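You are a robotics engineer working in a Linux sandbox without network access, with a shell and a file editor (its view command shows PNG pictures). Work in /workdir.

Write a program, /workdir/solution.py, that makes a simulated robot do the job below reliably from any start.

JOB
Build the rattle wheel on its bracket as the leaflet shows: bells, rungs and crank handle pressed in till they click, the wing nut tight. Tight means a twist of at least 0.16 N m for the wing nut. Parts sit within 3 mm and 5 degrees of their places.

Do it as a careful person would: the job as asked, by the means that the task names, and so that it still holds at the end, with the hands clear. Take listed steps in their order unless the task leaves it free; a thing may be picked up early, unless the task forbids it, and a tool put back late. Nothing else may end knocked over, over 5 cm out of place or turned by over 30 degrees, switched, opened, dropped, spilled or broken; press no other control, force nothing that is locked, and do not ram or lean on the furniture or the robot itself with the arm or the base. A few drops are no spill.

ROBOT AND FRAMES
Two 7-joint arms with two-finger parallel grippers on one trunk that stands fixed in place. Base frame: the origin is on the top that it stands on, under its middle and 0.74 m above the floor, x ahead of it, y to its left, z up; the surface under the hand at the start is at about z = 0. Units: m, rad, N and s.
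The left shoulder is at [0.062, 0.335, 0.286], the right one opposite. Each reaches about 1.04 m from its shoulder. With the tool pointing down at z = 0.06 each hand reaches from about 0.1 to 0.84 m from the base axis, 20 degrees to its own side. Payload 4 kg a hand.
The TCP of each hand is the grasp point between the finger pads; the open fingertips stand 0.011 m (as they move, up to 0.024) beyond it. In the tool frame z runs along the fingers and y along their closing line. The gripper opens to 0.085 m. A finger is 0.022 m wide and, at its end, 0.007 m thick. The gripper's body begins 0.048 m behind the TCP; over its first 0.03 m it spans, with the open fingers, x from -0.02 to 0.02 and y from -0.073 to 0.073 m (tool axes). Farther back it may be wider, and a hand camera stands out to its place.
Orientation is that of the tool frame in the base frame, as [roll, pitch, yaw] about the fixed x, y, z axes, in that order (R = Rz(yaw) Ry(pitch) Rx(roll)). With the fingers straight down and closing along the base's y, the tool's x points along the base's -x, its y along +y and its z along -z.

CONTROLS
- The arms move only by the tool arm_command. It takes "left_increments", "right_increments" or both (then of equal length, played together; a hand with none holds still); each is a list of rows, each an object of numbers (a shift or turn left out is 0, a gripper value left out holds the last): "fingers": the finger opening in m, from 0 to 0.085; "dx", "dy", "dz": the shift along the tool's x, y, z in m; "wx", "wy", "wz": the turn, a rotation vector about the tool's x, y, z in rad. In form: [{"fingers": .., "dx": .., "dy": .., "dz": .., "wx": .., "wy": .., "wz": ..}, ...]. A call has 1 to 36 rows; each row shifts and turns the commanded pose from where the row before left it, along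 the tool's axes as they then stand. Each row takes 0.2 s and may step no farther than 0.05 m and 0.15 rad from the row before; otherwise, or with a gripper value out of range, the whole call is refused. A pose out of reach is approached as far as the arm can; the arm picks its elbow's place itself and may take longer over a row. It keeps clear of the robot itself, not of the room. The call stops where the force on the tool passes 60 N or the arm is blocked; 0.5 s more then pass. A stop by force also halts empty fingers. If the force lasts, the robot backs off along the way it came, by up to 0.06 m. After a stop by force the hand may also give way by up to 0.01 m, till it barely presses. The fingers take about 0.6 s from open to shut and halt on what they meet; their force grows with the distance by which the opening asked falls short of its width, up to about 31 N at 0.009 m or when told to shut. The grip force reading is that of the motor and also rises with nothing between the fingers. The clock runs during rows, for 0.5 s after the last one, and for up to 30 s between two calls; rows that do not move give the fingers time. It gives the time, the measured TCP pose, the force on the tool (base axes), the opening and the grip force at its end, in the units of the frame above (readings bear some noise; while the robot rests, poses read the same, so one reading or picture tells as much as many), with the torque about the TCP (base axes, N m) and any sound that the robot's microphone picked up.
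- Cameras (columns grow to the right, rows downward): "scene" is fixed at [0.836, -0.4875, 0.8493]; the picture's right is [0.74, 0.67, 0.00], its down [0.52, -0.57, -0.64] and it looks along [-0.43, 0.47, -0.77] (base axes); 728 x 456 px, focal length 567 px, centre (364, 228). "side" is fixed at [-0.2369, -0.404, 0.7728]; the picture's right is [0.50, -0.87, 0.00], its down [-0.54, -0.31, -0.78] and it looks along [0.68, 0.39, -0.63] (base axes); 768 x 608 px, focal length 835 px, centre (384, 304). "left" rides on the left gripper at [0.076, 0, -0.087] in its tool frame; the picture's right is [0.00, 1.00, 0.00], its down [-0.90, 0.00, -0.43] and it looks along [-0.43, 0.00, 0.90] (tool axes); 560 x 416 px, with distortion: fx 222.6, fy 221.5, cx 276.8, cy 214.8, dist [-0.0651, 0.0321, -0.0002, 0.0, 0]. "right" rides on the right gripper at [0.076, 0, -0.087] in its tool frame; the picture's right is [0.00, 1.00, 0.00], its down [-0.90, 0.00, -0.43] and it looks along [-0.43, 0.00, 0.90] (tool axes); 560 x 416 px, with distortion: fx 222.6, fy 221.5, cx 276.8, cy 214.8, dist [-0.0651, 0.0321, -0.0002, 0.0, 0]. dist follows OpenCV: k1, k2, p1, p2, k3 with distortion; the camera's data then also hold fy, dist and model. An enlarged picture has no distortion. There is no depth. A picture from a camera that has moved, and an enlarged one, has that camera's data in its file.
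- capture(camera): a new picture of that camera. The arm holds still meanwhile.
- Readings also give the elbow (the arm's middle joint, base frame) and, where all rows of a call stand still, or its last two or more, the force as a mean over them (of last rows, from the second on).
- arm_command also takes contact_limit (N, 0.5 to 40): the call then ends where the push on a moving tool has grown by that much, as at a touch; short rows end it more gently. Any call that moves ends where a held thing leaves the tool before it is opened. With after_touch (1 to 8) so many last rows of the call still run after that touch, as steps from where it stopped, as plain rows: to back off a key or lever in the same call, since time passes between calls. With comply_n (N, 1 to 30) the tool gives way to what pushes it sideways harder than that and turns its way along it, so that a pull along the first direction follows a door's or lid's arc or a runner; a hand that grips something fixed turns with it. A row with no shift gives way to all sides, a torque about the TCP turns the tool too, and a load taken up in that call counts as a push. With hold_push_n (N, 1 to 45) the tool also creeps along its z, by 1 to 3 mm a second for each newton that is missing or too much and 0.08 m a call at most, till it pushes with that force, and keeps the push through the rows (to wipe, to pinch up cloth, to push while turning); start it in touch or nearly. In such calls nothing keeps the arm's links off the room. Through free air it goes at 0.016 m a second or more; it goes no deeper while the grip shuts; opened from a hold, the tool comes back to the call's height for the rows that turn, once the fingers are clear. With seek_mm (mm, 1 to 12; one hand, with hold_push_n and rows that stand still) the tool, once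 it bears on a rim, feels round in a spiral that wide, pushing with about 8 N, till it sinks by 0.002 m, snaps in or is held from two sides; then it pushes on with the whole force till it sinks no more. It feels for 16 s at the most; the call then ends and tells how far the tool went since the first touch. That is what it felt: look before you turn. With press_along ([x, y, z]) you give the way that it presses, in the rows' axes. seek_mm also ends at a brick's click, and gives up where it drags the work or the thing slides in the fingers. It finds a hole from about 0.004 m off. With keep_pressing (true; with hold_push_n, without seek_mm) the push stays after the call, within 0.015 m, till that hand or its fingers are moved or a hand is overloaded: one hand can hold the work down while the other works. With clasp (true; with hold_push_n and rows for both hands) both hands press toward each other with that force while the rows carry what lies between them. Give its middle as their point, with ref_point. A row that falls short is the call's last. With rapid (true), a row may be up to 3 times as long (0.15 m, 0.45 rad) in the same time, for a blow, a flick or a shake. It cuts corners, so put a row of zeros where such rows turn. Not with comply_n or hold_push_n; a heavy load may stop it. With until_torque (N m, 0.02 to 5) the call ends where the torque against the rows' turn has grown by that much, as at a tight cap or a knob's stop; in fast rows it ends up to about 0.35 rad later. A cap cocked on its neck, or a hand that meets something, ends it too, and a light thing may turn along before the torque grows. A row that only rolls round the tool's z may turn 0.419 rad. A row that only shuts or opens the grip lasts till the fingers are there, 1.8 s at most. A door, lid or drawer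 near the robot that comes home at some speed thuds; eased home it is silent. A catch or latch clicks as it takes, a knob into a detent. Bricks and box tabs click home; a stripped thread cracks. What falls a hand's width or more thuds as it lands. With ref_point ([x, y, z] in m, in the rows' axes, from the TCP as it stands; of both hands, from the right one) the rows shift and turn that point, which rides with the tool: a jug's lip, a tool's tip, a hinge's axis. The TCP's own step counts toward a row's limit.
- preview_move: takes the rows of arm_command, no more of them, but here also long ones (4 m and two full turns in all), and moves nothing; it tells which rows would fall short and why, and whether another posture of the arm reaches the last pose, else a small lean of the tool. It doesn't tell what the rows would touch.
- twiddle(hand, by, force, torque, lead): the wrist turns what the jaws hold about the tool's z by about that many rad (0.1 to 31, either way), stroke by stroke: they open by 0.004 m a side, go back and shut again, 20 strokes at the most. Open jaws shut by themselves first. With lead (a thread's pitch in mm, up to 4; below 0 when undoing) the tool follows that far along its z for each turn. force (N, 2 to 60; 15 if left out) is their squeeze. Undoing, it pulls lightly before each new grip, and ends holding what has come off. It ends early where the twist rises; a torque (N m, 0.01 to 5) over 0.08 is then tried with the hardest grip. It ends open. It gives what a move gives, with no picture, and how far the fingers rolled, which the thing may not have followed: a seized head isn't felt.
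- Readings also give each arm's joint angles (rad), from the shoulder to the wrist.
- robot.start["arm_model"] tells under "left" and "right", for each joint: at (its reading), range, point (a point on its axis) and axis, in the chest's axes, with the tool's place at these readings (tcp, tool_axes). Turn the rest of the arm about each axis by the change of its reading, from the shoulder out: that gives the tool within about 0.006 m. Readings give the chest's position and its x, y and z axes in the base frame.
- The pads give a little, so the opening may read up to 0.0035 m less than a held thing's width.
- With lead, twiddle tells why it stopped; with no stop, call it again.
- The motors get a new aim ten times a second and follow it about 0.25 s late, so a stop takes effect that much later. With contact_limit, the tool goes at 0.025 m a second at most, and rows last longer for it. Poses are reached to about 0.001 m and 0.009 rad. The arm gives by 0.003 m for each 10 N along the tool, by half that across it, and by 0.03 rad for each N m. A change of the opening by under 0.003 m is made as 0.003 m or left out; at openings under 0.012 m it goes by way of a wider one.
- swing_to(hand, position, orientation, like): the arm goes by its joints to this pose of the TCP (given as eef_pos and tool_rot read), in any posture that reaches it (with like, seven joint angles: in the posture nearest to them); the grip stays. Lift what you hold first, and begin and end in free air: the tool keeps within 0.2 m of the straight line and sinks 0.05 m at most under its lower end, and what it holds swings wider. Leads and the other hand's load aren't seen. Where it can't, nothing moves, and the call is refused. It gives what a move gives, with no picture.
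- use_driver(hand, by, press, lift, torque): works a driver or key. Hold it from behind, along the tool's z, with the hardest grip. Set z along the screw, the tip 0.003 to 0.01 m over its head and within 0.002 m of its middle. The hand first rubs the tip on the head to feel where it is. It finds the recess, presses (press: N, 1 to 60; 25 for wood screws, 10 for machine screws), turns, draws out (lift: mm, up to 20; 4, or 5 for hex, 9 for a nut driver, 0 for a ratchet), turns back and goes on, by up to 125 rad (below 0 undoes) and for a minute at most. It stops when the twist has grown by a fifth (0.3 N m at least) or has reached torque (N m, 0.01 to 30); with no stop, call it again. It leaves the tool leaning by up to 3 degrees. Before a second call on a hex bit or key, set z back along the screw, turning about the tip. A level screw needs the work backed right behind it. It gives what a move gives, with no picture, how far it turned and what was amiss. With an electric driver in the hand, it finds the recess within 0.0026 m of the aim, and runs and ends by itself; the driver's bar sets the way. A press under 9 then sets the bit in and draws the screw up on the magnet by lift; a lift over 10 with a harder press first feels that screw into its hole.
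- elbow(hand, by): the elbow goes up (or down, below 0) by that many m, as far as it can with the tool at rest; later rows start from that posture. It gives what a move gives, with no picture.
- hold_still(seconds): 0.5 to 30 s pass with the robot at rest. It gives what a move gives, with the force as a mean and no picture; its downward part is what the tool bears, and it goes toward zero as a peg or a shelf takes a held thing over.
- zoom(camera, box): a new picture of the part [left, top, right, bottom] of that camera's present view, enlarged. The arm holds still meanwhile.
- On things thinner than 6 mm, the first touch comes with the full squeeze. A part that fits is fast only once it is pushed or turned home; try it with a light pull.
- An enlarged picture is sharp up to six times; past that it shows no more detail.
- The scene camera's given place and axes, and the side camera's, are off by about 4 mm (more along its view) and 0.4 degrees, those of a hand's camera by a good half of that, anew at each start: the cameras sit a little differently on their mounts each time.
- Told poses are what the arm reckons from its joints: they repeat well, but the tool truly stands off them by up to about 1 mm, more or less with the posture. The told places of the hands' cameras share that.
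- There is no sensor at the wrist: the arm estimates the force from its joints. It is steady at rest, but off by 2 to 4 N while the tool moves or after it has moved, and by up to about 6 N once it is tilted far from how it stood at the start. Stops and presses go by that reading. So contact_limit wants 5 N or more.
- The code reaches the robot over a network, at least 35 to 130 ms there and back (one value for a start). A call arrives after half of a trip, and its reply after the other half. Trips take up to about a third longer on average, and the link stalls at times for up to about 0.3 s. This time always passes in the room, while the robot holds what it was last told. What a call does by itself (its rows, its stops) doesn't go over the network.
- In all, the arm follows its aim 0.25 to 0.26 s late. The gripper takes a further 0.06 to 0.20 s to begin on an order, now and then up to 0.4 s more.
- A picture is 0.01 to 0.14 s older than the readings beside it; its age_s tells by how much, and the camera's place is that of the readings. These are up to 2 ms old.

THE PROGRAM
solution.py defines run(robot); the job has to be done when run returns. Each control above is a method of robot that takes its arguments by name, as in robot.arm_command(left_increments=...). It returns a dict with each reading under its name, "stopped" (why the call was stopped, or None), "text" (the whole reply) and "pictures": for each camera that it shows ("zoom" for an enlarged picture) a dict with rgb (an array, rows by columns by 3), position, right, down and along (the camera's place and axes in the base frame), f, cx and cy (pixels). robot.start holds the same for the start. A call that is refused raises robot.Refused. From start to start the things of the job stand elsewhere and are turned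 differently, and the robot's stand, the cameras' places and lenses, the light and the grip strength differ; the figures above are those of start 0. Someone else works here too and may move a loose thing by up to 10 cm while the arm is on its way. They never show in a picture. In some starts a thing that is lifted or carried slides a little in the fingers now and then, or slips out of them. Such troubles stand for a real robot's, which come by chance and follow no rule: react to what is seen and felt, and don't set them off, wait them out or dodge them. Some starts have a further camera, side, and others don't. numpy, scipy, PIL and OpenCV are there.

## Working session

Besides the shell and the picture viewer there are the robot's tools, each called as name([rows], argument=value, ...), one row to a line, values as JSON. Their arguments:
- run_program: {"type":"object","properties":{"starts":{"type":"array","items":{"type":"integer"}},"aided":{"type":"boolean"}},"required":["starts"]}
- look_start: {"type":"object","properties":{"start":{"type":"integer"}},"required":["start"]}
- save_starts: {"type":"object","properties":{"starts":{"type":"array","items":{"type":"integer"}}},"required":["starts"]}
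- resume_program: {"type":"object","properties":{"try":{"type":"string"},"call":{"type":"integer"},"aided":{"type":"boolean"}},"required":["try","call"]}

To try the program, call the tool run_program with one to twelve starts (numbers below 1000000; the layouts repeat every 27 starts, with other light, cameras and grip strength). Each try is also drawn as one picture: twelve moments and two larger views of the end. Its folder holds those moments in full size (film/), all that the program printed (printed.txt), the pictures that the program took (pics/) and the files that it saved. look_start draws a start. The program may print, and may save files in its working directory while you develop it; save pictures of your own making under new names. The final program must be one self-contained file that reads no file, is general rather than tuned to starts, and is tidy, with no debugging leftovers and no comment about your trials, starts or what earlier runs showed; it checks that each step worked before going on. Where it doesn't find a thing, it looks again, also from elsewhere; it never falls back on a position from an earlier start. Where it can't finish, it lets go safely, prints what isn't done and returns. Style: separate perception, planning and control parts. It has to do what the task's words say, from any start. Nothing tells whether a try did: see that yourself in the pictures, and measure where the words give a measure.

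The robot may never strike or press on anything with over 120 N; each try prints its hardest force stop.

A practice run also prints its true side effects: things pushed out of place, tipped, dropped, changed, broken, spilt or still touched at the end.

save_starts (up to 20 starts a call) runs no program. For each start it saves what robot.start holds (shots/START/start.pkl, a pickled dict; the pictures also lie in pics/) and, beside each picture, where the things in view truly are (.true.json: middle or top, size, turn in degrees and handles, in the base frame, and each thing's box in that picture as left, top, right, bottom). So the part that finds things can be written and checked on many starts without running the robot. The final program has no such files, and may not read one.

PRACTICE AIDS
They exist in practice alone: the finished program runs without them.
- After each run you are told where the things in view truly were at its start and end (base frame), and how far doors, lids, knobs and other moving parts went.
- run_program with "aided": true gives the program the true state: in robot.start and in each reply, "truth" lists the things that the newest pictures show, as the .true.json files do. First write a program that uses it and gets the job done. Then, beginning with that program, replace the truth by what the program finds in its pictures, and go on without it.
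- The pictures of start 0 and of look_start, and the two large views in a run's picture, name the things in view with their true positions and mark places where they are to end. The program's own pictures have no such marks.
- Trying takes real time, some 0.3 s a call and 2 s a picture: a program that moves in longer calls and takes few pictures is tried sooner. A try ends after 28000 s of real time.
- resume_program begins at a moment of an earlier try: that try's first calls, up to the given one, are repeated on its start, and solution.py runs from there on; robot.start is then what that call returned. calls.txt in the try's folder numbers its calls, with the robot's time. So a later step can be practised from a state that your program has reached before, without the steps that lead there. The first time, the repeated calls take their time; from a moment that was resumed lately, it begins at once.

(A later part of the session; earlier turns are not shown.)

```bash
cd /workdir; cat src/50_planning.py src/40_world.py
```

```text
# ======================================================================================
# Planning: how to hold each part, and the ways between
# ======================================================================================

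Grip = namedtuple('Grip', 'width floor')  # floor: how far over the part's underside the fingers end
GRIPS = {SPACER: Grip(20, 4), HUB: Grip(26, 36), BELL: Grip(20, 11), RUNG: Grip(12, 44),
         COVER: Grip(28, 12.5), WASHER: Grip(24, 1.3), NUT: Grip(17.6, 2.5), CRANK: Grip(19, 14)}
# Where else a fallen part can be held: (height on its axis, width there).
HOLDS = {SPACER: [(7, 20)], WASHER: [(3, 24)], NUT: [(13, 37)], BELL: [(BALL, 20), (4, 12)],
         CRANK: [(21.5, 19), (5, 15)], RUNG: [(height, 12) for height in (43, 55, 32, 21, 9)], HUB: [], COVER: []}
PAD_SPOTS = [(0, 8), (6, 5), (-6, 5), (0, 4.5), (7, 3), (-7, 3)]  # from the pads' middle line and from their end
ROOM_TO_CLOSE = 12  # the jaws come open by this much more than the part's width
LOOK_BACK = 45  # a part is looked at from this far before its grasp
LONGEST_REACH, SHORTEST_REACH = 722, 262
WIDEST_ROLL = 150 * DEG
PARKING_HEIGHT = 430
FIRST_TURN = -60 * DEG  # starts the wing nut on its thread
FORK_GAP, FORK_OPEN, FORK_PLAY = 21, 48, 30 * DEG  # the fingers as a fork that drives the nut by its wings
FORK_SWING = 105 * DEG  # a stroke runs from this roll to its opposite
HEADINGS = np.arange(0, 360, 15) * DEG
TILTS = np.array([0, 10, -10, 20, 30, 40, 50, 60]) * DEG
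FIXTURES = (TABLE + stack((60, 0, 130), (35, 130, 900))
            + stack((50, 0, 350)).moved(shift(62, 335)) + stack((50, 0, 350)).moved(shift(62, -335)))

# grasp: the tool's pose in the part's frame; pull: the level shift that frees the part before it is lifted
Transfer = namedtuple('Transfer', 'cost arm grasp width goal pull', defaults=[np.zeros(3)])


def pointing(heading, tilt=0.0):
    """The tool turned fingers down, its camera toward the heading, its fingers swung that way by the tilt."""
    return about('z', heading) @ about('y', -tilt) @ about('x', np.pi)


def heading_of(tool):
    return bearing(tool[:2, 1]) + np.pi / 2


def grasp_on(grip, heading, tilt):
    """The tool's pose in a part's frame. A tilted hand takes the part near the low corner of its pads."""
    aside = np.clip(tilt / (15 * DEG), -1, 1) * 5
    rise = (11 - abs(aside)) * abs(np.sin(tilt))
    return shift(z=grip.floor + rise) @ pointing(heading, tilt) @ shift(aside, 0, -fingertip(grip.width))


def wrist_of(tool):
    return apply(tool, (0, 0, -WRIST_BEHIND_TCP))


def roll_of(arm, tool):
    """About how far the last joint stands from its middle, where the camera faces away from the shoulder."""
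    return wrap(heading_of(tool) - bearing(wrist_of(tool) - arm.shoulder))


def elbow_of(arm, wrist):
    """Where the elbow is if it stands straight over the line from the shoulder to the wrist."""
    ahead = unit(wrist - arm.shoulder)
    length = np.clip(np.linalg.norm(wrist - arm.shoulder), 110, UPPER_ARM + FOREARM)
    along = (length ** 2 + UPPER_ARM ** 2 - FOREARM ** 2) / (2 * length)
    up = unit((0, 0, 1) - ahead * ahead[2])
    return arm.shoulder + along * ahead + np.sqrt(max(UPPER_ARM ** 2 - along ** 2, 0)) * up


def posture(arm, tool):
    """The joint angles for a tool pose, with the elbow up."""
    wrist = wrist_of(tool)
    elbow, azimuth = elbow_of(arm, wrist), bearing(wrist - arm.shoulder)
    upper, fore = (np.arctan2(link[0], link[2])
                   for link in apply(about('z', -azimuth), [elbow - arm.shoulder, wrist - elbow]))
    hand = about('y', -fore) @ about('z', -azimuth) @ tool
    return np.array([azimuth, upper, 0.0, wrap(fore - upper), -bearing(hand[:2, 2]), lean_of(hand),
                     np.arctan2(hand[2, 1], hand[2, 0])])


def forearm_cloud(arm, tool):
    """Points under and beside the forearm."""
    wrist = wrist_of(tool)
    side = unit(np.cross((0, 0, 1), wrist - arm.shoulder))
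    line = np.linspace(wrist, elbow_of(arm, wrist), 12)
    return np.vstack([line - (0, 0, 50), line + 42 * side - (0, 0, 30), line - 42 * side - (0, 0, 30)])


def strain(arm, tool):
    """The cost of a pose to the arm; infinite out of reach."""
    reach = np.linalg.norm(wrist_of(tool) - arm.shoulder)
    if not SHORTEST_REACH < reach < LONGEST_REACH:
        return np.inf
    swivel, bend, roll = np.abs(posture(arm, tool)[4:])
    roll = max(roll, abs(roll_of(arm, tool)))
    if roll > WIDEST_ROLL or swivel > 1.7 or not 0.35 < bend < 2.0:
        return np.inf
    return (max(0, reach - 685) / 30) ** 2 + max(0, 310 - reach) / 30 + 0.5 * (roll / WIDEST_ROLL) ** 4


def crowding(arm, tool, gap, obstacles):
    """The cost of the hand's nearness to things; infinite where it would touch."""
    cloud = np.vstack([apply(tool, hand_cloud(round(gap))), forearm_cloud(arm, tool)])
    distances = (obstacles + FIXTURES).gaps(cloud).min(1)
    return np.inf if distances.min() < 0.8 else float((2 * np.maximum(0, 1 - distances / 12) ** 3
                                                       + 0.1 * (1 - distances / 30)).sum())


def pose_cost(arm, tools, gap, obstacles, passed=()):
    """The cost of standing at each of the tool poses, and of reaching the passed ones."""
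    cost = max(strain(arm, tool) for tool in list(tools) + list(passed))
    if np.isfinite(cost):
        cost += max(crowding(arm, tool, gap, obstacles) for tool in tools)
    return cost


def pick_cost(arm, part, tool, gap, obstacles):
    """The cost of coming in along the tool to take a part, and of lifting it."""
    way_in = [tool, tool @ shift(z=-LOOK_BACK / 2), tool @ shift(z=-LOOK_BACK)]
    lifted = shift(z=70 if part.shape.radius < 30 else 30) @ tool
    mishaps = sum(np.linalg.norm(untwist(inverse(tool) @ other) / np.repeat((25, 0.4), 3)) < 1 for other in part.failed)
    return pose_cost(arm, way_in, gap, obstacles, [lifted]) + 3 * mishaps


def tilt_cost(tilt):
    return abs(tilt) / (14 * DEG) + 0.2 * (tilt < 0)


def plan_transfer(world, arms, part, goals, free_yaw, entry):
    """The cheapest way to take a part to one of the goal poses, coming down on it from the height `entry`.

    The first arm is preferred. With free_yaw the part may end turned any way about the vertical.
    The wing nut is taken with its wings between the fingers, and so that it can be given its first turn.
    """
    grip, obstacles = GRIPS[part.shape], world.obstacles(part)
    gap = grip.width + ROOM_TO_CLOSE
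    headings = np.array([0, np.pi]) if part.shape is NUT else HEADINGS
    best = None
    for arm_index, arm in enumerate(arms):
        for tilt in TILTS:
            base = tilt_cost(tilt) + 6 * arm_index
            if best and base > best.cost:
                continue

            @functools.lru_cache(maxsize=None)
            def place_cost(goal_index, heading):
                goal = goals[goal_index]
                tool = goal @ grasp_on(grip, heading * DEG, tilt)
                passed = [shift(z=entry - goal[2, 3]) @ tool]
                if part.shape is NUT:
                    passed.append(goal @ grasp_on(grip, heading * DEG + FIRST_TURN, tilt))
                return pose_cost(arm, [tool], gap, obstacles, passed)

            for heading in headings:
                grasp = grasp_on(grip, heading, tilt)
                tool = part.pose @ grasp
                cost = base + pick_cost(arm, part, tool, gap, obstacles)
                if not np.isfinite(cost) or best and cost > best.cost:
                    continue
                for index in range(len(goals)):
                    for spin in HEADINGS if free_yaw else (0.0,):
                        goal = goals[index] @ about('z', spin)
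                        rolls = [roll_of(arm, pose) for pose in (arm.pose, tool, goal @ grasp)]
                        total = (cost + place_cost(index, round((heading + spin) / DEG) % 360)
                                 + 0.08 * np.abs(np.diff(rolls)).sum())
                        if np.isfinite(total) and (best is None or total < best.cost):
                            best = Transfer(total, arm, grasp, grip.width, goal)
    return best


def way_out(part, tool, gap, obstacles):
    """The level pull that frees a taken part from what hangs over it, so that it can be lifted; or None."""
    skin = part.shape.solids.surface(4)
    cloud = np.vstack([apply(part.pose, skin[np.hypot(*skin[:, :2].T) > 5.5]), apply(tool, fingers(gap).surface(8))])
    allowed = np.minimum(obstacles.gaps(cloud).min(1) - 0.7, 1.0)
    pulls = [on_circle(radius, angle)[:3, 3] for radius in (10, 20, 35, 55) for angle in HEADINGS[::2]]
    for pull in [np.zeros(3)] + pulls:
        steps = [pull + (0, 0, z) for z in range(6, 80, 9)]
        steps += [pull * share + (0, 0, 1) for share in np.linspace(1, 0, int(np.linalg.norm(pull) / 4), False)]
        if all((obstacles.gaps(cloud + step, 3).min(1) > allowed).all() for step in steps):
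            return pull
    return None


def any_grasps(part):
    """All ways to hold a part that lies anyhow: (cost, turn, hold, width), the grasp being turn @ hold.

    The turn leaves the part's shape as it is; the hold closes along the turned part's y.
    """
    shape = part.shape
    holds = [(0.0, grasp_on(GRIPS[shape], 0, tilt), GRIPS[shape].width) for tilt in TILTS]
    for (rank, (height, width)), (aside, depth) in itertools.product(enumerate(HOLDS[shape]), PAD_SPOTS):
        holds += [(0.3 * rank + (8 - depth) / 5,
                   shift(z=height) @ pointing(0, tilt) @ shift(aside, 0, depth - fingertip(width)), width)
                  for tilt in np.r_[-140:-20:15, 35:150:10] * DEG]
    for flip in [np.eye(4)] + [end_over_end(shape)] * (shape in TWO_ENDED):
        downhill = bearing(-(part.pose @ flip)[2, :2])
        for heading in downhill + HEADINGS:
            for cost, hold, width in holds:
                across_wings = width > 30
                if shape is not NUT or abs(wrap(heading - np.pi / 2 * across_wings, np.pi)) < 0.13 + 0.3 * across_wings:
                    yield cost, flip @ about('z', heading), hold, width


def plan_set_down(world, arm, part, hold, width, spots, standing):
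    """The cheapest (cost, pose) for a held part on one of the clear spots, standing or lying handily."""
    shape, obstacles = part.shape, world.obstacles(part)
    attitude = about('y', 0 if standing else np.sign(hold[0, 2]) * LYING.get(shape, np.pi / 2))
    attitude = shift(z=-apply(attitude, shape.solids.surface(2.0))[:, 2].min()) @ attitude
    attitude = shift(*-middle_of(shape, attitude) * (1, 1, 0)) @ attitude
    next_hold = shift(z=shape.height * 0.6) @ pointing(0, np.sign(hold[0, 2]) * 55 * DEG) @ shift(z=-20)
    next_hold = next_hold @ about('z', np.pi * (hold[0, 2] < 0))
    options = []
    for spot, heading in itertools.product(spots, HEADINGS):
        goal = upright(*spot[:3, 3], heading) @ attitude
        tools = [goal @ hold] + [goal @ next_hold] * (not standing)
        ease = sum(strain(arm, tool) + 0.3 * abs(roll_of(arm, tool)) for tool in tools)
        options.append((ease + (spot[2, 3] > 10) + apart(spot, part.pose) / 400, goal, tools))
    best = (np.inf, None)
    for cost, goal, tools in sorted(options, key=lambda option: option[0]):
        if cost >= best[0]:
            break
        if obstacles.gaps(apply(shift(z=10) @ goal, shape.cloud)).min() > 7:
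            cost += pose_cost(arm, tools + [tools[0] @ shift(z=-30)], width + ROOM_TO_CLOSE, obstacles)
            best = min(best, (cost, goal), key=lambda option: option[0])
    return best


def plan_rescue(world, arms, part, spots):
    """How to take a part that lies anyhow, and where to set it down: standing if that can be done."""
    obstacles, placings = world.obstacles(part), {}
    picks = []
    for cost, turn, hold, width in any_grasps(part):
        tool = part.pose @ turn @ hold
        tips = apply(tool, [(x, y * (width / 2 + 14), fingertip(width)) for x in (-11, 11) for y in (-1, 1)])
        if tool[2, 2] < -0.45 and abs(tool[2, 1]) < 0.6 and tips[:, 2].min() > 0.6:
            standing = hold[2, 2] < -0.4 and hold[0, 2] > -0.6
            cost += 2 * abs(tool[2, 1]) + 2 * (1 + tool[2, 2]) + (2 * (1 + hold[2, 2]) if standing else 7)
            picks += [(cost + 6 * index + strain(arm, tool), arm, turn, hold, width, standing)
                      for index, arm in enumerate(arms)]
    best = Transfer(np.inf, None, None, 0, None)
    for cost, arm, turn, hold, width, standing in sorted(picks, key=lambda pick: pick[0]):
        if cost >= best.cost - 1:
            break
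        tool = part.pose @ turn @ hold
        cost += pick_cost(arm, part, tool, width + ROOM_TO_CLOSE, obstacles) - strain(arm, tool)
        if cost >= best.cost - 1:
            continue
        key = (arm.side, hold.tobytes())
        if key not in placings:
            placings[key] = plan_set_down(world, arm, part, hold, width, spots, standing)
        placing, goal = placings[key]
        pull = way_out(part, tool, width, obstacles) if cost + placing < best.cost else None
        if pull is not None:
            best = Transfer(cost + placing, arm, turn @ hold, width, goal @ inverse(turn), pull)
    return best if best.arm else None


def plan_stance(world, arm, pose, grip, gap, subject=None, back=0.0, rolls=None):
    """The cheapest tool pose for a grip on something upright at a pose, drawn back along the tool."""
    obstacles, outward = world.obstacles(subject), bearing(pose[:3, 3] - arm.shoulder)
    best, best_cost = None, np.inf
    for tilt in TILTS:
        if tilt_cost(tilt) > best_cost:
            continue
        for heading in outward + (HEADINGS if rolls is None else np.array(rolls)):
            tool = shift(*pose[:3, 3]) @ grasp_on(grip, heading, tilt) @ shift(z=-back)
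            cost = tilt_cost(tilt) + pose_cost(arm, [tool], gap, obstacles, [shift(z=25) @ tool])
            cost += 0.15 * abs(roll_of(arm, tool) - roll_of(arm, arm.pose))
            if cost < best_cost:
                best, best_cost = tool, cost
    return best


def plan_stroke(world, arm, handle, grip, angle):
    """A grasp on a handle of the wheel, and how much of the angle the hand can turn the wheel by."""
    wheel, gap, step = world.one(HUB), grip.width + ROOM_TO_CLOSE, np.sign(angle) * HEADINGS[1]
    centre, needed = shift(*wheel.pose[:3, 3]), int(np.ceil(angle / step))
    riders = sum((thing.shape.hull.moved(thing.pose) for thing in world.things
                  if thing.rides_on(wheel) and thing is not handle), Solids())
    fixed = world.obstacles(wheel)
    best = (np.inf, None, 0.0)
    for tilt, heading in itertools.product(TILTS[:6], HEADINGS):
        tool = shift(*handle.pose[:3, 3]) @ grasp_on(grip, heading, tilt)
        tools = [centre @ about('z', k * step) @ inverse(centre) @ tool for k in range(needed + 1)]
        strains = [max(strain(arm, each), strain(arm, shift(z=30) @ each)) for each in tools]
        count = int(np.argmax(np.isinf(strains + [np.inf]))) - 1
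        if count > 0:
            turned = min(count * abs(step), abs(angle))
            cost = tilt_cost(tilt) + max(strains[:count + 1]) + 3 * (np.ceil(abs(angle) / turned - 1e-6) - 1)
            if cost < best[0]:
                cost += crowding(arm, tool, gap, riders)
                cost += max(crowding(arm, each, gap, fixed) for each in tools[:count + 1])
                best = min(best, (cost, tool, np.sign(angle) * turned), key=lambda option: option[0])
    return best[1:]


def plan_fork(world, arm, nut_thing, seat):
    """The tool pose in the middle of a stroke that rolls the fingers around the wing nut."""
    outward, obstacles = bearing(seat[:3, 3] - arm.shoulder), world.obstacles(nut_thing)
    best, best_cost = None, np.inf
    for lean in np.array([0, 3, 5, 7, 10, 13, 16, 20]) * DEG:
        tool = shift(*seat[:3, 3] + (0, 0, 11)) @ pointing(outward, lean) @ shift(z=6 - fingertip(FORK_GAP))
        rolled = [tool @ about('z', roll) for roll in np.linspace(-FORK_SWING, FORK_SWING, 7)]
        cost = lean / (5 * DEG) + pose_cost(arm, rolled, FORK_OPEN, obstacles, [shift(z=20) @ tool])
        if cost < best_cost:
            best, best_cost = tool, cost
    return best


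def parking(arm):
    """A tool pose out of the way."""
    side = np.sign(arm.shoulder[1])
    return shift(*arm.shoulder[:2] + (270, side * 110), PARKING_HEIGHT) @ pointing(side * -100 * DEG)


def lookout(arm, number):
    """One of several tool poses from which the camera looks down on the arm's half of the table."""
    ahead, aside = ((450, 200), (520, 380), (350, 60))[number % 3]
    return shift(ahead, np.sign(arm.shoulder[1]) * aside, PARKING_HEIGHT) @ pointing(0, 25 * DEG)


def plan_overview(world, arm):
    """A tool pose from which the camera overlooks the holder, the axle and the way between them."""
    ends = np.array([world.one(shape).pose[:3, 3] for shape in (HOLDER, AXLE)])
    middle, across, obstacles = ends.mean(0), bearing(ends[1] - ends[0]) + np.pi / 2, world.obstacles()
    best, best_cost = None, np.inf
    for heading in across + np.array([0, 20, -20, 180, 160, 200]) * DEG:
        for tilt in np.array([12, 25, 0, 38, -12]) * DEG:
            for distance in (340, 300, 260):
                tool = shift(*middle) @ pointing(heading, tilt) @ shift(0, 0, 87 - 0.97 * distance)
                tool = tool @ shift(x=0.22 * distance - 76)
                cost = (abs(tilt - 12 * DEG) / (15 * DEG) + (340 - distance) / 50 + abs(np.sin(heading - across))
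                        + 0.5 * abs(roll_of(arm, tool)) + strain(arm, tool))
                if cost < best_cost and crowding(arm, tool, 85, obstacles) < 0.5:
                    best, best_cost = tool, cost
    return best


def plan_views(world, arm, point):
    """Up to three tool poses from which the camera sees a point, from well-spread directions."""
    obstacles, screens = world.obstacles(), world.screens()
    around = point + 8 * unit(np.array(list(itertools.product((-1, 0, 1), (-1, 0, 1), (0, 1)))))
    options = []
    for heading, tilt in itertools.product(HEADINGS[::2], np.array([-22, -8, 15, 32, 48, 62]) * DEG):
        for distance in (210, 280):
            tool = shift(*point) @ pointing(heading, tilt) @ shift(0.27 * distance - 76, 0, 87 - 0.96 * distance)
            cost, eye = strain(arm, tool), (tool @ CAMERA_MOUNT)[:3, 3]
            if np.isfinite(cost) and posture(arm, tool)[5] > 0.6 and crowding(arm, tool, 85, obstacles) < 0.5:
                options.append((cost + abs(tilt - 15 * DEG) + 0.3 * abs(roll_of(arm, tool))
                                + 6 * screens.hide(eye, around).mean(), tool, unit(eye - point)))
                break
    chosen = []
    while len(chosen) < min(3, len(options)):
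        chosen.append(min(options, key=lambda option: option[0] + sum(
            5 * max(0.0, 1 - np.linalg.norm(option[2] - other[2]) / 0.8) ** 2 for other in chosen)))
    return sorted((option[1] for option in chosen), key=lambda tool: roll_of(arm, tool))


class HeightMap:
    """How high things stand at and near each spot of the table."""
    CELL, CORNER, MARGIN = 3.0, np.array([-300.0, -1200.0]), 12.0

    def __init__(self, things):
        self.heights = np.zeros((600, 800), np.float32)
        for thing in things:
            points = apply(thing.pose, thing.shape.cloud)
            np.maximum.at(self.heights, self.cells(points), points[:, 2])
        size = 2 * int(self.MARGIN / self.CELL) + 1
        self.heights = cv2.dilate(self.heights, cv2.getStructuringElement(cv2.MORPH_ELLIPSE, (size, size)))

    def cells(self, points):
        index = np.round((points[:, :2] - self.CORNER) / self.CELL).astype(int)
        return tuple(np.clip(index, 0, np.array(self.heights.shape) - 1).T)

    def lift_needed(self, points):
        return max(0.0, float((self.heights[self.cells(points)] + self.MARGIN - points[:, 2]).max()))


def between(start, goal, turn, share):
    """A pose part way from one to the other, the heading turning by the given angle in all."""
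    lean = untwist(inverse(about('z', turn) @ start) @ goal)[3:]
    pose = about('z', turn * share) @ start @ twist(np.r_[0, 0, 0, lean * share])
    pose[:3, 3] = start[:3, 3] + (goal[:3, 3] - start[:3, 3]) * share
    return pose


def plan_way(world, arm, goal, gap, held):
    """Tool poses from where the arm is to over the goal, lifted just enough to pass over everything."""
    start = arm.aim
    turn = roll_of(arm, goal) - roll_of(arm, start) + wrap(
        bearing(wrist_of(goal) - arm.shoulder) - bearing(wrist_of(start) - arm.shoulder))
    lean = np.linalg.norm(untwist(inverse(about('z', turn) @ start) @ goal)[3:])
    count = int(max(np.linalg.norm(goal[:3, 3] - start[:3, 3]) / 12, (abs(turn) + lean) / 0.07)) + 1
    shares = np.linspace(0, 1, count + 1)
    poses = [between(start, goal, turn, share) for share in shares]
    cloud = np.vstack([hand_cloud(round(gap)), hand_cloud(round(arm.gap))]
                      + ([apply(held.local, held.shape.cloud)] if held else []))
    heights = HeightMap(world.apart_from(held))
    lifts = np.array([heights.lift_needed(np.vstack([apply(pose, cloud), forearm_cloud(arm, pose)])) for pose in poses])
    taut = lifts.copy()
    for i in range(count):
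        for j in range(i + 2, count + 1):
            taut[i:j + 1] = np.maximum(taut[i:j + 1], np.linspace(lifts[i], lifts[j], j - i + 1))
    return [shift(z=lift) @ pose for lift, pose in zip(taut, poses)]


class Thing:
    """Something whose place is known; it moves with its carrier, if it has one."""

    def __init__(self, shape, pose, carrier=None):
        self.shape, self.mounted = shape, False
        self.astray = False  # it has to be looked for; its pose is where it was last known to be
        self.settled = False  # the last search found it where it was thought to be
        self.failed = []  # tool poses at which taking it went wrong
        self.put(pose, carrier)

    def put(self, pose, carrier=None):
        self.carrier, self.local = carrier, inverse(carrier.pose) @ pose if carrier else pose

    @property
    def pose(self):
        return self.carrier.pose @ self.local if self.carrier else self.local

    def rides_on(self, other):
        return self is other or isinstance(self.carrier, Thing) and self.carrier.rides_on(other)


class World:
    """What is known of the things on the table."""

    def __init__(self):
        self.things = []

    def add(self, shape, pose, carrier=None):
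        self.things.append(Thing(shape, pose, carrier))
        return self.things[-1]

    def lay_out(self, views, least_score):
        """Adds the things as they stand before the work begins. Returns the first that is not found, if any."""
        middle, reach = (520, 0), 850
        for shape in (FULL_HOLDER, BRACKET, HUB, COVER, LEAFLET):
            found = find_on_table(views, shape, middle, reach, self.screens())
            if not found or found[0][0] < least_score:
                return shape
            pose = found[0][1]
            if shape is FULL_HOLDER:
                holder_thing = self.add(HOLDER, pose)
                for part, seat in HOLDER_SEATS:
                    self.add(part, pose @ seat, holder_thing)
                middle, reach = pose[:2, 3], 400
            else:
                self.add(shape, pose)
            if shape is BRACKET:
                self.add(AXLE, pose)
                middle, reach = pose[:2, 3], 500
        return None

    def all(self, shape):
        return [thing for thing in self.things if thing.shape is shape]

    def one(self, shape):
        return self.all(shape)[0]

    def free_sockets(self, shape):
        """The places on a disc that still wait for a part of this shape, in the disc's frame."""
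        disc_shape, seat, _ = SOCKETS[shape]
        places = [on_circle(RUNG_CIRCLE, angle) for angle in HOLE_ANGLES] if shape is RUNG else PEGS[disc_shape][1]
        taken = [thing.local for thing in self.all(shape) if thing.mounted]
        return [place @ shift(z=seat) for place in places if all(apart(place, other) > 5 for other in taken)]

    def moved_since(self, poses):
        """The room that things took up, and take up now, which have moved since they had these poses."""
        moved = Solids()
        for thing, old in zip(self.things, poses):
            if np.abs(apply(old, (40, 0, 0)) - apply(thing.pose, (40, 0, 0))).max() > 2:
                moved += thing.shape.hull.moved(old) + (Solids() if thing.astray else thing.shape.hull.moved(thing.pose))
        return moved

    def apart_from(self, subject):
        return [thing for thing in self.things if not (thing.astray or subject and thing.rides_on(subject))]

    def screens(self, subject=None):
        """What may hide the subject."""
        return sum((thing.shape.solids.moved(thing.pose) for thing in self.apart_from(subject)), Solids())

    def obstacles(self, subject=None):
        return sum((thing.shape.hull.moved(thing.pose) for thing in self.apart_from(subject)), Solids())

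    def riders(self, subject):
        """What a thing carries, as (shape, pose in its frame)."""
        return [(thing.shape, inverse(subject.pose) @ thing.pose) for thing in self.apart_from(None)
                if thing is not subject and thing.rides_on(subject)]

    def assembly(self, subject):
        """One shape for a thing and all that it carries."""
        return subject.shape.joined(self.riders(subject))
```

```bash
cd /workdir; cat src/80_handler.py src/90_job.py
```

```text
# ======================================================================================
# Handling: taking parts, setting them down, and picking up those that have fallen
# ======================================================================================

class Handler(Observer):
    def __init__(self, robot):
        super().__init__(robot)
        self.cleared = []  # spots of the table that something has been taken from
        self.first_sight = NO_FIX  # the held part in the tool frame, as it showed when it was taken

    def fetch(self, part, goals, free_yaw, entry):
        """Takes a part for one of the poses that `goals()` gives, and returns the one that the grasp suits."""
        for _ in range(6):
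            if part.astray:
                self.search(part)
            else:
                self.overlook()
            plan = None
            if lean_of(part.pose) < DEG and not (part.shape is COVER and apart(part.pose, self.axle) < 10):
                plan = self.approach(part, lambda: plan_transfer(self.world, self.arms, part, goals(), free_yaw, entry))
            if plan:
                self.grasp(part, plan)
                return plan.goal
            if not part.astray:
                self.rescue(part)
        raise Setback(f'the {part.shape.name} could not be taken')

    def approach(self, part, planner):
        """Goes before a part and looks at it, till it is where the plan takes it to be. Returns that plan.

        Returns None if there is no plan, or if the part is gone; it is then marked as astray.
        """
        for _ in range(4):
            plan = planner()
            if plan is None:
                return None
            self.take_arm(plan.arm)
            before = part.pose
            self.travel(before @ plan.grasp @ shift(z=-LOOK_BACK), plan.width + ROOM_TO_CLOSE)
            if not self.spot(part) and not part.settled:
                part.failed.append(before @ plan.grasp)
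                break
            moved = untwist(inverse(before) @ part.pose)
            if np.linalg.norm(moved[:3]) < 4 and np.linalg.norm(moved[3:]) < 8 * DEG:
                return plan
        part.astray = True
        return None

    def grasp(self, part, plan):
        arm, tool, lying_at = self.arm, part.pose @ plan.grasp, part.pose
        part.astray = True
        part.failed.append(tool)
        arm.glide(arm.line(tool @ shift(z=-26), 15))
        if arm.run(arm.line(tool, 5), contact_limit=8):
            if apply(inverse(tool), arm.pose[:3, 3])[2] < -3:
                raise Setback(f'the fingers met something on the way to the {part.shape.name}')
            arm.nudge((0, 0, 0.8))
        arm.set_gap(0)
        if abs(arm.gap - plan.width + 0.5) > 2.5:
            arm.set_gap(plan.width + ROOM_TO_CLOSE)
            raise Setback(f'the fingers did not close on the {part.shape.name}')
        local = inverse(arm.pose) @ part.pose
        local[1, 3] = 0 if lean_of(part.pose) < DEG else inverse(plan.grasp)[1, 3]
        part.put(arm.pose @ local, arm)
        arm.held, part.astray, part.failed = part, False, []
        if apply(lying_at, part.shape.solids.surface(5))[:, 2].min() < 3:
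            self.cleared.append(shift(*middle_of(part.shape, lying_at)[:2]))
        self.first_sight = self.look_in_hand((0.5, 0.5, 0, 0, 0, 0.1 * (part.shape in (HUB, COVER, NUT))))
        if plan.pull.any():
            arm.nudge((0, 0, 1), plan.pull, step=5, contact_limit=6)

    def view_in_hand(self):
        part = self.arm.held
        return self.arm.look(middle_of(part.shape, part.pose), 2.3 * part.shape.radius + 0.5 * part.shape.height + 12)

    def look_in_hand(self, freedom):
        """The held part's fix in the tool frame."""
        arm, part = self.arm, self.arm.held
        fix = fit([self.view_in_hand()], part.shape, part.pose, freedom, self.world.screens(part), widths=(9, 5, 3))
        return fix._replace(pose=inverse(arm.pose) @ fix.pose)

    def check_hold(self):
        """Finds out whether the part has slid in the fingers, and takes that into account."""
        arm, part, first = self.arm, self.arm.held, self.first_sight
        if first.support < CLUTTER:
            return
        view, was, screens = self.view_in_hand(), arm.pose @ first.pose, self.world.screens(part)
        fixes = [fit([view], part.shape, shift(z=rise) @ was, (0.1, 0.1, 3 * (rise != 0), 0, 0, 0), screens)
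                 for rise in (0, -1.5, -4, -6.5, -9, -11.5, 1.5, 4)]
        fix = max(fixes, key=lambda each: each.support + 0.05 * (each is fixes[0]))
        slide = fix.pose[2, 3] - was[2, 3]
        if fix.support < 0.55 * first.support:
            raise Setback(f'the {part.shape.name} has turned in the fingers')
        if abs(slide) > 1:
            part.put(shift(z=slide) @ part.pose, arm)
            self.first_sight = first._replace(pose=inverse(arm.pose) @ shift(z=slide) @ was)

    def carry(self, goal):
        """Takes the held part to a pose."""
        self.travel(goal @ inverse(self.arm.held.local))

    def align(self, goal):
        self.arm.settle(goal @ inverse(self.arm.held.local))

    def let_go(self, pose, carrier=None):
        arm, part = self.arm, self.arm.held
        arm.held = None
        part.put(pose, carrier)
        arm.set_gap(arm.gap + ROOM_TO_CLOSE + 0.5)
        return part

    def clearings(self):
        """Flat spots that were seen to bear nothing but known things."""
        return self.cleared + [self.world.one(HOLDER).pose @ spot for spot in HOLDER_CLEARINGS]

    def set_down(self, goal):
        """Lowers the held part to a clear spot and leaves it; where it comes to rest has to be seen."""
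        arm = self.arm
        self.carry(shift(z=14) @ goal)
        if arm.nudge((0, 0, -19), step=4, contact_limit=7):
            arm.nudge((0, 0, 1))
        part = self.let_go(goal)
        arm.glide(arm.line(shift(z=6) @ arm.aim @ shift(z=-30), 10))
        arm.glide(arm.line(shift(z=part.shape.height) @ arm.aim, 20))
        part.astray = True

    def rescue(self, part):
        """Takes a part as it lies, and stands it up on a clear spot, or at least lays it there more handily."""
        spots = self.clearings() + [shift(*middle_of(part.shape, part.pose)[:2])] * int(part.pose[2, 3] < 14)
        plan = self.approach(part, lambda: plan_rescue(self.world, self.arms, part, spots))
        if plan:
            self.grasp(part, plan)
            self.set_down(plan.goal)
        elif not part.astray:
            raise Impasse(f'no way to take hold of the {part.shape.name}')

    def put_aside(self):
        """Stands the held part on a clear spot, so that it can be taken anew."""
        arm, part = self.arm, self.arm.held
        turn = about('z', heading_of(inverse(part.local)))
        _, goal = plan_set_down(self.world, arm, part, inverse(part.local @ turn), arm.gap, self.clearings(), True)
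        if goal is None:
            self.let_go(part.pose).astray = True
        else:
            self.set_down(goal @ inverse(turn))


# ======================================================================================
# The job
# ======================================================================================

RUNG_TOP = 98.0
ABOVE_AXLE, ABOVE_RUNGS = AXLE_TOP + 12, RUNG_TOP + 14
FREE_TURNS = 5 * TURN  # how far the nut can be run down briskly before its seat is near
TIGHT = 0.42  # N m, read at rest; leaves room for the reading's error
TRIES = 5


def hop_pattern(spacing):
    """The offsets of a honeycomb around a spot, the nearest first."""
    offsets = [spacing * np.array([a + b / 2, b * np.sqrt(0.75), 0]) for a in range(-3, 4) for b in range(-3, 4)]
    return sorted(offsets, key=lambda offset: (round(np.linalg.norm(offset), 2), bearing(offset) % np.pi))[:31]


class Job(Handler):
    """The steps of the leaflet. Each checks its result, and can be begun again after a setback."""

    def __init__(self, robot):
        super().__init__(robot)
        self.part = None  # the part that the present step is about
        self.missed_axle = False  # the last try to put a part on the axle came to nothing
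        self.run_down = 0.0  # how far the wing nut has been turned on its thread
        self.steps = ([('finding the things', self.survey),
                       ('spacer on the axle', self.mount_spacer), ('hub disc on the axle', self.mount_hub)]
                      + [(f'bell {n} pressed in', self.mount_bell) for n in (1, 2)]
                      + [(f'rung {n} pressed in', self.mount_rung) for n in range(1, 7)]
                      + [('cover disc on the rungs', self.mount_cover), ('wheel turned as shown', self.set_wheel),
                         ('washer on the axle', self.mount_washer), ('wing nut tight', self.mount_nut),
                         ('crank handle pressed in', self.mount_crank), ('wheel left as shown', self.set_wheel)])

    def work(self):
        while self.steps:
            name, step = self.steps[0]
            for _ in range(TRIES):
                try:
                    step()
                    if self.arm.heard('pop'):
                        self.press_again()
                    break
                except (Setback, self.robot.Refused) as setback:
                    print(f'{name}: {setback}')
                    self.recover(setback)
            else:
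                raise Impasse(f'{name}: it failed {TRIES} times')
            self.sounds.clear()
            self.part = None
            self.steps.pop(0)

    def recover(self, setback):
        """Leaves the hand empty and clear of the work."""
        arm = self.arm
        if arm.held and not isinstance(setback, Slipped):
            try:
                arm.nudge((0, 0, 15), (0, 0, 25), step=10)
                return self.put_aside()
            except (Setback, self.robot.Refused):
                pass
        if arm.held:
            part, arm.held = arm.held, None
            part.put(part.pose)
            part.astray = True
        try:
            arm.set_gap(arm.gap + 6 * (arm.gap > 3))
            arm.nudge((0, 0, 15), (0, 0, 30), step=10, contact_limit=20)
        except (Setback, self.robot.Refused):
            pass

    def finish(self):
        """Lets go of whatever is held, and takes the hand away."""
        if self.steps:
            self.recover(None)
        self.park(self.arm)

    def choose(self, shape):
        """The part for the present step: the one that was begun with, else the nearest that is left."""
        if self.part is None:
            loose = [thing for thing in self.world.all(shape) if not thing.mounted]
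            self.part = min(loose, key=lambda thing: apart(thing.pose, self.axle))
        if self.part.astray:
            self.search(self.part)
        return self.part

    # ---- putting parts on the axle

    def height_on_axle(self):
        return self.arm.held.pose[2, 3] - self.axle[2, 3]

    def lower(self, height):
        """Lowers the held part to a height on the axle, and says whether it touched before."""
        return self.arm.nudge((0, 0, height - self.height_on_axle()), step=5, contact_limit=8)

    def scrub(self):
        """Rubs the held part to and fro over the rim that it bears on, till it sinks; says whether it did."""
        arm, level = self.arm, self.arm.pose[2, 3]
        arm.nudge((0, 0, -4.5))
        for index in range(12):
            reach = 4 + index // 4 / 2
            stroke = on_circle(reach, (index // 2 * 67.5 + index % 2 * 90) * DEG)[:3, 3]
            arm.nudge(stroke, -2 * stroke, stroke, step=0.6 * reach)
            if arm.pose[2, 3] < level - 2.2:
                return True
        arm.nudge((0, 0, 7))
        return False

    def over_axle(self, goal):
        """Brings the held part's bore over the axle's tip."""
        above = self.on_axle(AXLE_TOP + 7, yaw_of(goal))
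        self.carry(above)
        self.check_hold()
        self.align(above)

    def slide_down(self, height):
        """Lowers the held part along the axle to within 4 mm of a height, working it past what it catches on."""
        for _ in range(6):
            if not self.lower(height) or self.height_on_axle() < height + 4:
                return
            self.check_hold()
            if self.height_on_axle() > height + 4 and not self.scrub():
                break
        raise Setback(f'the {self.arm.held.shape.name} stuck on its way down the axle')

    def thread_on(self, shape, release):
        """Puts a part on the axle and lets it go at a height, unless it has fallen into its place."""
        part = self.choose(shape)
        if np.linalg.norm(part.pose[:3, 3] - self.on_axle(SEATS[shape])[:3, 3]) > 3.5:
            if self.missed_axle:
                self.measure_axle()
            goal = self.fetch(part, lambda: [self.on_axle(max(release, SEATS[shape]))], True, ABOVE_AXLE)
            self.over_axle(goal)
            self.missed_axle = True
            self.slide_down(release)
            self.let_go(part.pose)
        part.put(self.on_axle(SEATS[shape], yaw_of(part.pose)))
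        self.confirm_on_axle(part)
        self.missed_axle = False

    def confirm_on_axle(self, part):
        """Checks in a picture that a part lies at its height on the axle."""
        shape, seat = part.shape, self.on_axle(SEATS[part.shape])
        self.stand_off(self.axle, AXLE_TOP, 15)
        if shape in PEGS:
            height = part.pose[2, 3] if self.see_wheel(part) else np.inf
        else:
            view = self.arm.look(apply(seat, (0, 0, shape.height)), 50)
            fix = fit([view], shape, seat, (0.4, 0.4, 3, 0, 0, 0), self.world.screens(part), widths=(14, 8, 4, 3))
            height = fix.pose[2, 3] if fix.support > CLUTTER else np.inf
        if abs(height - seat[2, 3]) > 2.5:
            part.put(part.pose)
            part.astray = True
            raise Setback(f'the {shape.name} does not lie in its place')
        part.mounted = True

    def mount_spacer(self):
        self.thread_on(SPACER, 64)

    def mount_hub(self):
        self.thread_on(HUB, SEATS[HUB] - 2)

    def mount_washer(self):
        self.thread_on(WASHER, SEATS[WASHER] + 0.5)

    def mount_cover(self):
        """The cover goes over the rungs with its peg in line with the bells."""
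        part, hub = self.choose(COVER), self.world.one(HUB)

        def goals():
            return [hub.pose @ upright(0, 0, SEATS[COVER] - SEATS[HUB], yaw) for yaw in (0, np.pi)]

        if lean_of(part.pose) > DEG or apart(part.pose, self.axle) < 10:
            self.rescue(part)
            self.search(part)
        self.overlook()
        plan = plan_transfer(self.world, [self.arm], part, goals(), False, ABOVE_AXLE)
        if plan is None or plan.cost > 3.2:
            freer = plan_transfer(self.world, [self.arm], part, goals()[:1], True, ABOVE_AXLE)
            if freer and (plan is None or freer.cost + 1 < plan.cost):
                self.spin_wheel(hub, yaw_of(freer.goal), np.pi, 15 * DEG)
        self.stand_off(self.axle, AXLE_TOP, 15)
        self.watch_wheel(hub)
        goal = self.fetch(part, goals, False, ABOVE_AXLE)
        self.over_axle(goal)
        self.slide_down(RUNG_TOP + 5)
        arm, fix = self.arm, self.look_in_hand((1, 1, 3, 0, 0, 0.2))
        if fix.support > SURE:
            part.put(part.pose @ about('z', yaw_of(inverse(part.local) @ fix.pose)), arm)
        for offset in np.array([0, 2.5, -2.5, 5, -5, 7.5, -7.5]) * DEG:
            arm.swivel(self.axle[:3, 3], wrap(yaw_of(goal) + offset - yaw_of(part.pose)))
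            self.lower(SEATS[COVER] - 2)
            if self.height_on_axle() < RUNG_TOP - 3:
                break
            arm.nudge((0, 0, 3))
        else:
            raise Setback('the cover disc did not go over the rungs')
        if self.height_on_axle() > SEATS[COVER] + 1.5:
            arm.press(16, 10)
        self.confirm_on_axle(self.let_go(goal, hub))

    # ---- turning the wheel

    def spin_wheel(self, disc_thing, yaw, period, tolerance):
        """Turns the wheel by a disc's boss, or by the crank once that is on, till the disc has the yaw."""
        arm, hub, crank = self.arm, self.world.one(HUB), self.world.one(CRANK)
        handle = crank if crank.mounted else disc_thing
        grip = Grip(GRIPS[handle.shape].width, handle.shape.height - 13)
        for _ in range(6):
            angle = wrap(yaw - yaw_of(disc_thing.pose), period)
            if abs(angle) < tolerance:
                return
            tool, angle = plan_stroke(self.world, arm, handle, grip, angle)
            if tool is None:
                raise Setback('no way to reach the wheel to turn it')
            self.travel(shift(z=15) @ tool, grip.width + ROOM_TO_CLOSE)
            arm.settle(tool)
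            arm.set_gap(0)
            hub.put(arm.swivel(disc_thing.pose[:3, 3], angle) @ hub.pose)
            arm.set_gap(grip.width + ROOM_TO_CLOSE)
            arm.glide(arm.line(shift(z=25) @ arm.aim, 13))
            self.watch_wheel(disc_thing)
        raise Setback('the wheel did not turn as it should')

    def set_wheel(self):
        cover = self.world.one(COVER)
        self.overlook()
        self.stand_off(self.axle, AXLE_TOP + 12, 15)
        self.watch_wheel(cover)
        self.spin_wheel(cover, yaw_of(self.world.one(BRACKET).pose) + CRANK_FROM_EYE, TURN, 2 * DEG)

    # ---- pressing parts in

    def present(self, disc_thing, part, sockets):
        """Turns a free socket toward the arm, if none is handy as the wheel stands."""
        hub = self.world.one(HUB)

        def cost_after(angle):
            before = hub.pose
            hub.put(before @ about('z', angle))
            goals = [disc_thing.pose @ each for each in sockets]
            plan = plan_transfer(self.world, [self.arm], part, goals, True, ABOVE_RUNGS)
            hub.put(before)
            return plan.cost if plan else np.inf

        as_it_stands = cost_after(0.0)
        if as_it_stands > 3.2:
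            near = bearing(self.arm.shoulder - self.axle[:3, 3]) - yaw_of(disc_thing.pose)
            angle = min((wrap(near - bearing(each[:3, 3])) for each in sockets), key=abs)
            if cost_after(angle) + 1 < as_it_stands:
                self.spin_wheel(disc_thing, yaw_of(disc_thing.pose) + angle, TURN, 15 * DEG)

    def hop(self):
        """Taps the held part down around the spot where it bears, till it sinks; says whether it did."""
        arm, last = self.arm, np.zeros(3)
        for offset in hop_pattern(1.7 if arm.held.shape is RUNG else 1.2)[1:]:
            level = arm.pose[2, 3]
            arm.nudge((0, 0, level + 2 - arm.aim[2, 3]), offset - last, (0, 0, 0), (0, 0, -6))
            last = offset
            if arm.pose[2, 3] < level - 2 or arm.heard(*CLICKS):
                return True
        arm.nudge((0, 0, 7), -last)
        return False

    def set_in(self, part, disc_thing, sockets):
        """Takes a part and sets it in one of a disc's sockets, as far as the grip can push it."""
        depth = SOCKETS[part.shape][2]
        if disc_thing.shape is HUB:
            self.present(disc_thing, part, sockets)
        goal = self.fetch(part, lambda: [disc_thing.pose @ socket for socket in sockets], True, ABOVE_RUNGS)
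        arm, socket = self.arm, inverse(disc_thing.pose) @ goal

        def over_socket(height):
            return shift(z=height) @ disc_thing.pose @ socket

        def sunk():
            return arm.heard(*CLICKS) or part.pose[2, 3] < over_socket(depth - 3)[2, 3]

        for _ in range(3):
            self.carry(over_socket(depth + 10))
            self.check_hold()
            self.watch_wheel(disc_thing)
            if apart(part.pose, over_socket(0)) < 4:
                break
        self.align(over_socket(depth + 3))
        self.sounds.clear()
        for may_hop in (True, True, False):
            arm.nudge((0, 0, over_socket(-2)[2, 3] - part.pose[2, 3]), step=4, contact_limit=8)
            if not sunk():
                self.check_hold()
            if sunk():
                break
            if not (may_hop and self.hop()):
                raise Setback(f'the {part.shape.name} missed its place')
        arm.press(16, 3)
        self.let_go(over_socket(0), disc_thing)
        arm.glide(arm.line(shift(z=part.shape.height - GRIPS[part.shape].floor + 8) @ arm.aim, 10))

    def thumb_press(self, part):
        """Presses on a part's top with the shut fingers; says whether it clicked."""
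        arm = self.arm
        for _ in range(3):
            tool = plan_stance(self.world, arm, part.pose, Grip(0, part.shape.height), 0, part)
            if tool is None:
                raise Setback(f'no way to reach the top of the {part.shape.name}')
            self.travel(shift(z=10) @ tool, 0)
            before = part.pose
            self.watch_wheel(part.carrier)
            if apart(before, part.pose) < 4:
                break
        arm.settle(shift(*part.pose[:3, 3] - before[:3, 3] + (0, 0, 6)) @ tool)
        arm.nudge((0, 0, -10), step=4, contact_limit=8)
        arm.press(52, 6)
        arm.glide(arm.line(shift(z=12) @ arm.aim, 8))
        return arm.heard(*CLICKS)

    def press_in(self, shape):
        part, disc_thing = self.choose(shape), self.world.one(SOCKETS[shape][0])
        sockets = self.world.free_sockets(shape)
        misses = [np.linalg.norm((disc_thing.pose @ socket - part.pose)[:3, 3]) for socket in sockets]
        if min(misses) < 3.5 and lean_of(part.pose) < DEG:
            part.put(disc_thing.pose @ sockets[np.argmin(misses)], disc_thing)
        else:
            self.set_in(part, disc_thing, sockets)
        if not (self.arm.heard(*CLICKS) or self.thumb_press(part)):
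            part.astray = True
            raise Setback(f'the {shape.name} did not click')
        part.mounted = True

    def press_again(self):
        """Something has popped out of its seat: presses on the parts in reach till one clicks."""
        covered = self.world.one(COVER).mounted
        self.sounds.clear()
        for part in self.world.things:
            if part.mounted and part.shape in ((CRANK,) if covered else (RUNG, BELL)) and self.thumb_press(part):
                return

    def mount_bell(self):
        self.press_in(BELL)

    def mount_rung(self):
        self.press_in(RUNG)

    def mount_crank(self):
        self.press_in(CRANK)

    # ---- the wing nut

    def mount_nut(self):
        part = self.choose(NUT)
        if not part.mounted:
            self.start_nut(part)
        self.tighten_nut(part)

    def start_nut(self, part):
        """Sets the nut on the axle's tip and turns it, till a light pull shows that it has taken the thread."""
        goal = self.fetch(part, lambda: [self.on_axle(THREAD_START)], True, ABOVE_AXLE)
        self.over_axle(goal)
        arm, above = self.arm, self.on_axle(AXLE_TOP + 4, yaw_of(goal))
        for offset in hop_pattern(1.0)[:7]:
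            if offset.any():
                self.align(shift(*offset) @ above)
            self.lower(THREAD_START - 4)
            arm.nudge((0, 0, -2.5), (0, 0, 0))
            arm.swivel(self.axle[:3, 3], FIRST_TURN)
            level = arm.pose[2, 3]
            arm.nudge((0, 0, 9), (0, 0, 0), step=3)
            if arm.pose[2, 3] < level + 2.5:
                arm.nudge((0, 0, -6), step=3)
                arm.held, part.mounted, self.run_down = None, True, 0.0
                part.put(self.on_axle(THREAD_START, yaw_of(part.pose)))
                return arm.set_gap(FORK_OPEN)
        raise Setback('the wing nut did not take the thread')

    def tighten_nut(self, part):
        """Runs the nut down by half turns, with the fingers as a fork on its wings, till the twist rises."""
        arm = self.arm
        middle = plan_fork(self.world, arm, part, self.on_axle(SEATS[NUT]))
        if middle is None:
            raise Impasse('no way to reach the wing nut to turn it')
        self.travel(shift(z=20) @ middle, FORK_OPEN)
        if not self.watch_nut():
            part.mounted, part.astray = False, True
            raise Setback('the wing nut does not show on the axle')
        arm.settle(middle)
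        wings = heading_of(middle) - yaw_of(part.pose)
        for _ in range(20):
            wings = wrap(wings + 35 * DEG, np.pi) - 35 * DEG
            arm.run(arm.line(middle @ about('z', self.rolled(middle)), 5), FORK_OPEN)
            arm.roll(wings - self.rolled(middle), 0.4)
            arm.set_gap(FORK_GAP)
            if self.run_down < FREE_TURNS:
                halted = arm.roll(FORK_SWING - wings, 0.3, until_torque=1.0)
            else:
                halted = arm.roll(FORK_SWING - wings, 0.07, until_torque=0.35)
            tight = halted and self.nip_up()
            self.run_down += max(0.0, self.rolled(middle) - FORK_PLAY - wings)
            wings = max(wings, self.rolled(middle) - FORK_PLAY)
            if tight:
                break
        arm.roll(-10 * DEG, 0.1, until_torque=1.0)
        arm.set_gap(FORK_OPEN)
        arm.glide(arm.line(shift(z=20) @ arm.aim, 10))
        shown = self.watch_nut()
        if not (shown and tight and (self.run_down > FREE_TURNS or part.pose[2, 3] < SEATS[NUT] + 2.6)):
            raise Setback('the wing nut is not tight on its seat')

    def rolled(self, middle):
        return yaw_of(inverse(middle) @ self.arm.aim)

    def nip_up(self):
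        """Turns on in small steps till the twist, or the fingers that it forces apart, show that the nut is tight."""
        arm = self.arm
        for _ in range(8):
            arm.rest()
            if arm.torque[2] > TIGHT or arm.gap > FORK_GAP + 2.5:
                return True
            arm.roll(4 * DEG, 0.1, until_torque=1.0)
        return False


def run(robot):
    job = Job(robot)
    try:
        job.work()
    except Impasse as impasse:
        print(f'Stopped: {impasse}. Not done: {", ".join(name for name, _ in job.steps)}.')
    try:
        job.finish()
    except (Setback, robot.Refused) as setback:
        print(f'The hand could not be taken away: {setback}')
```

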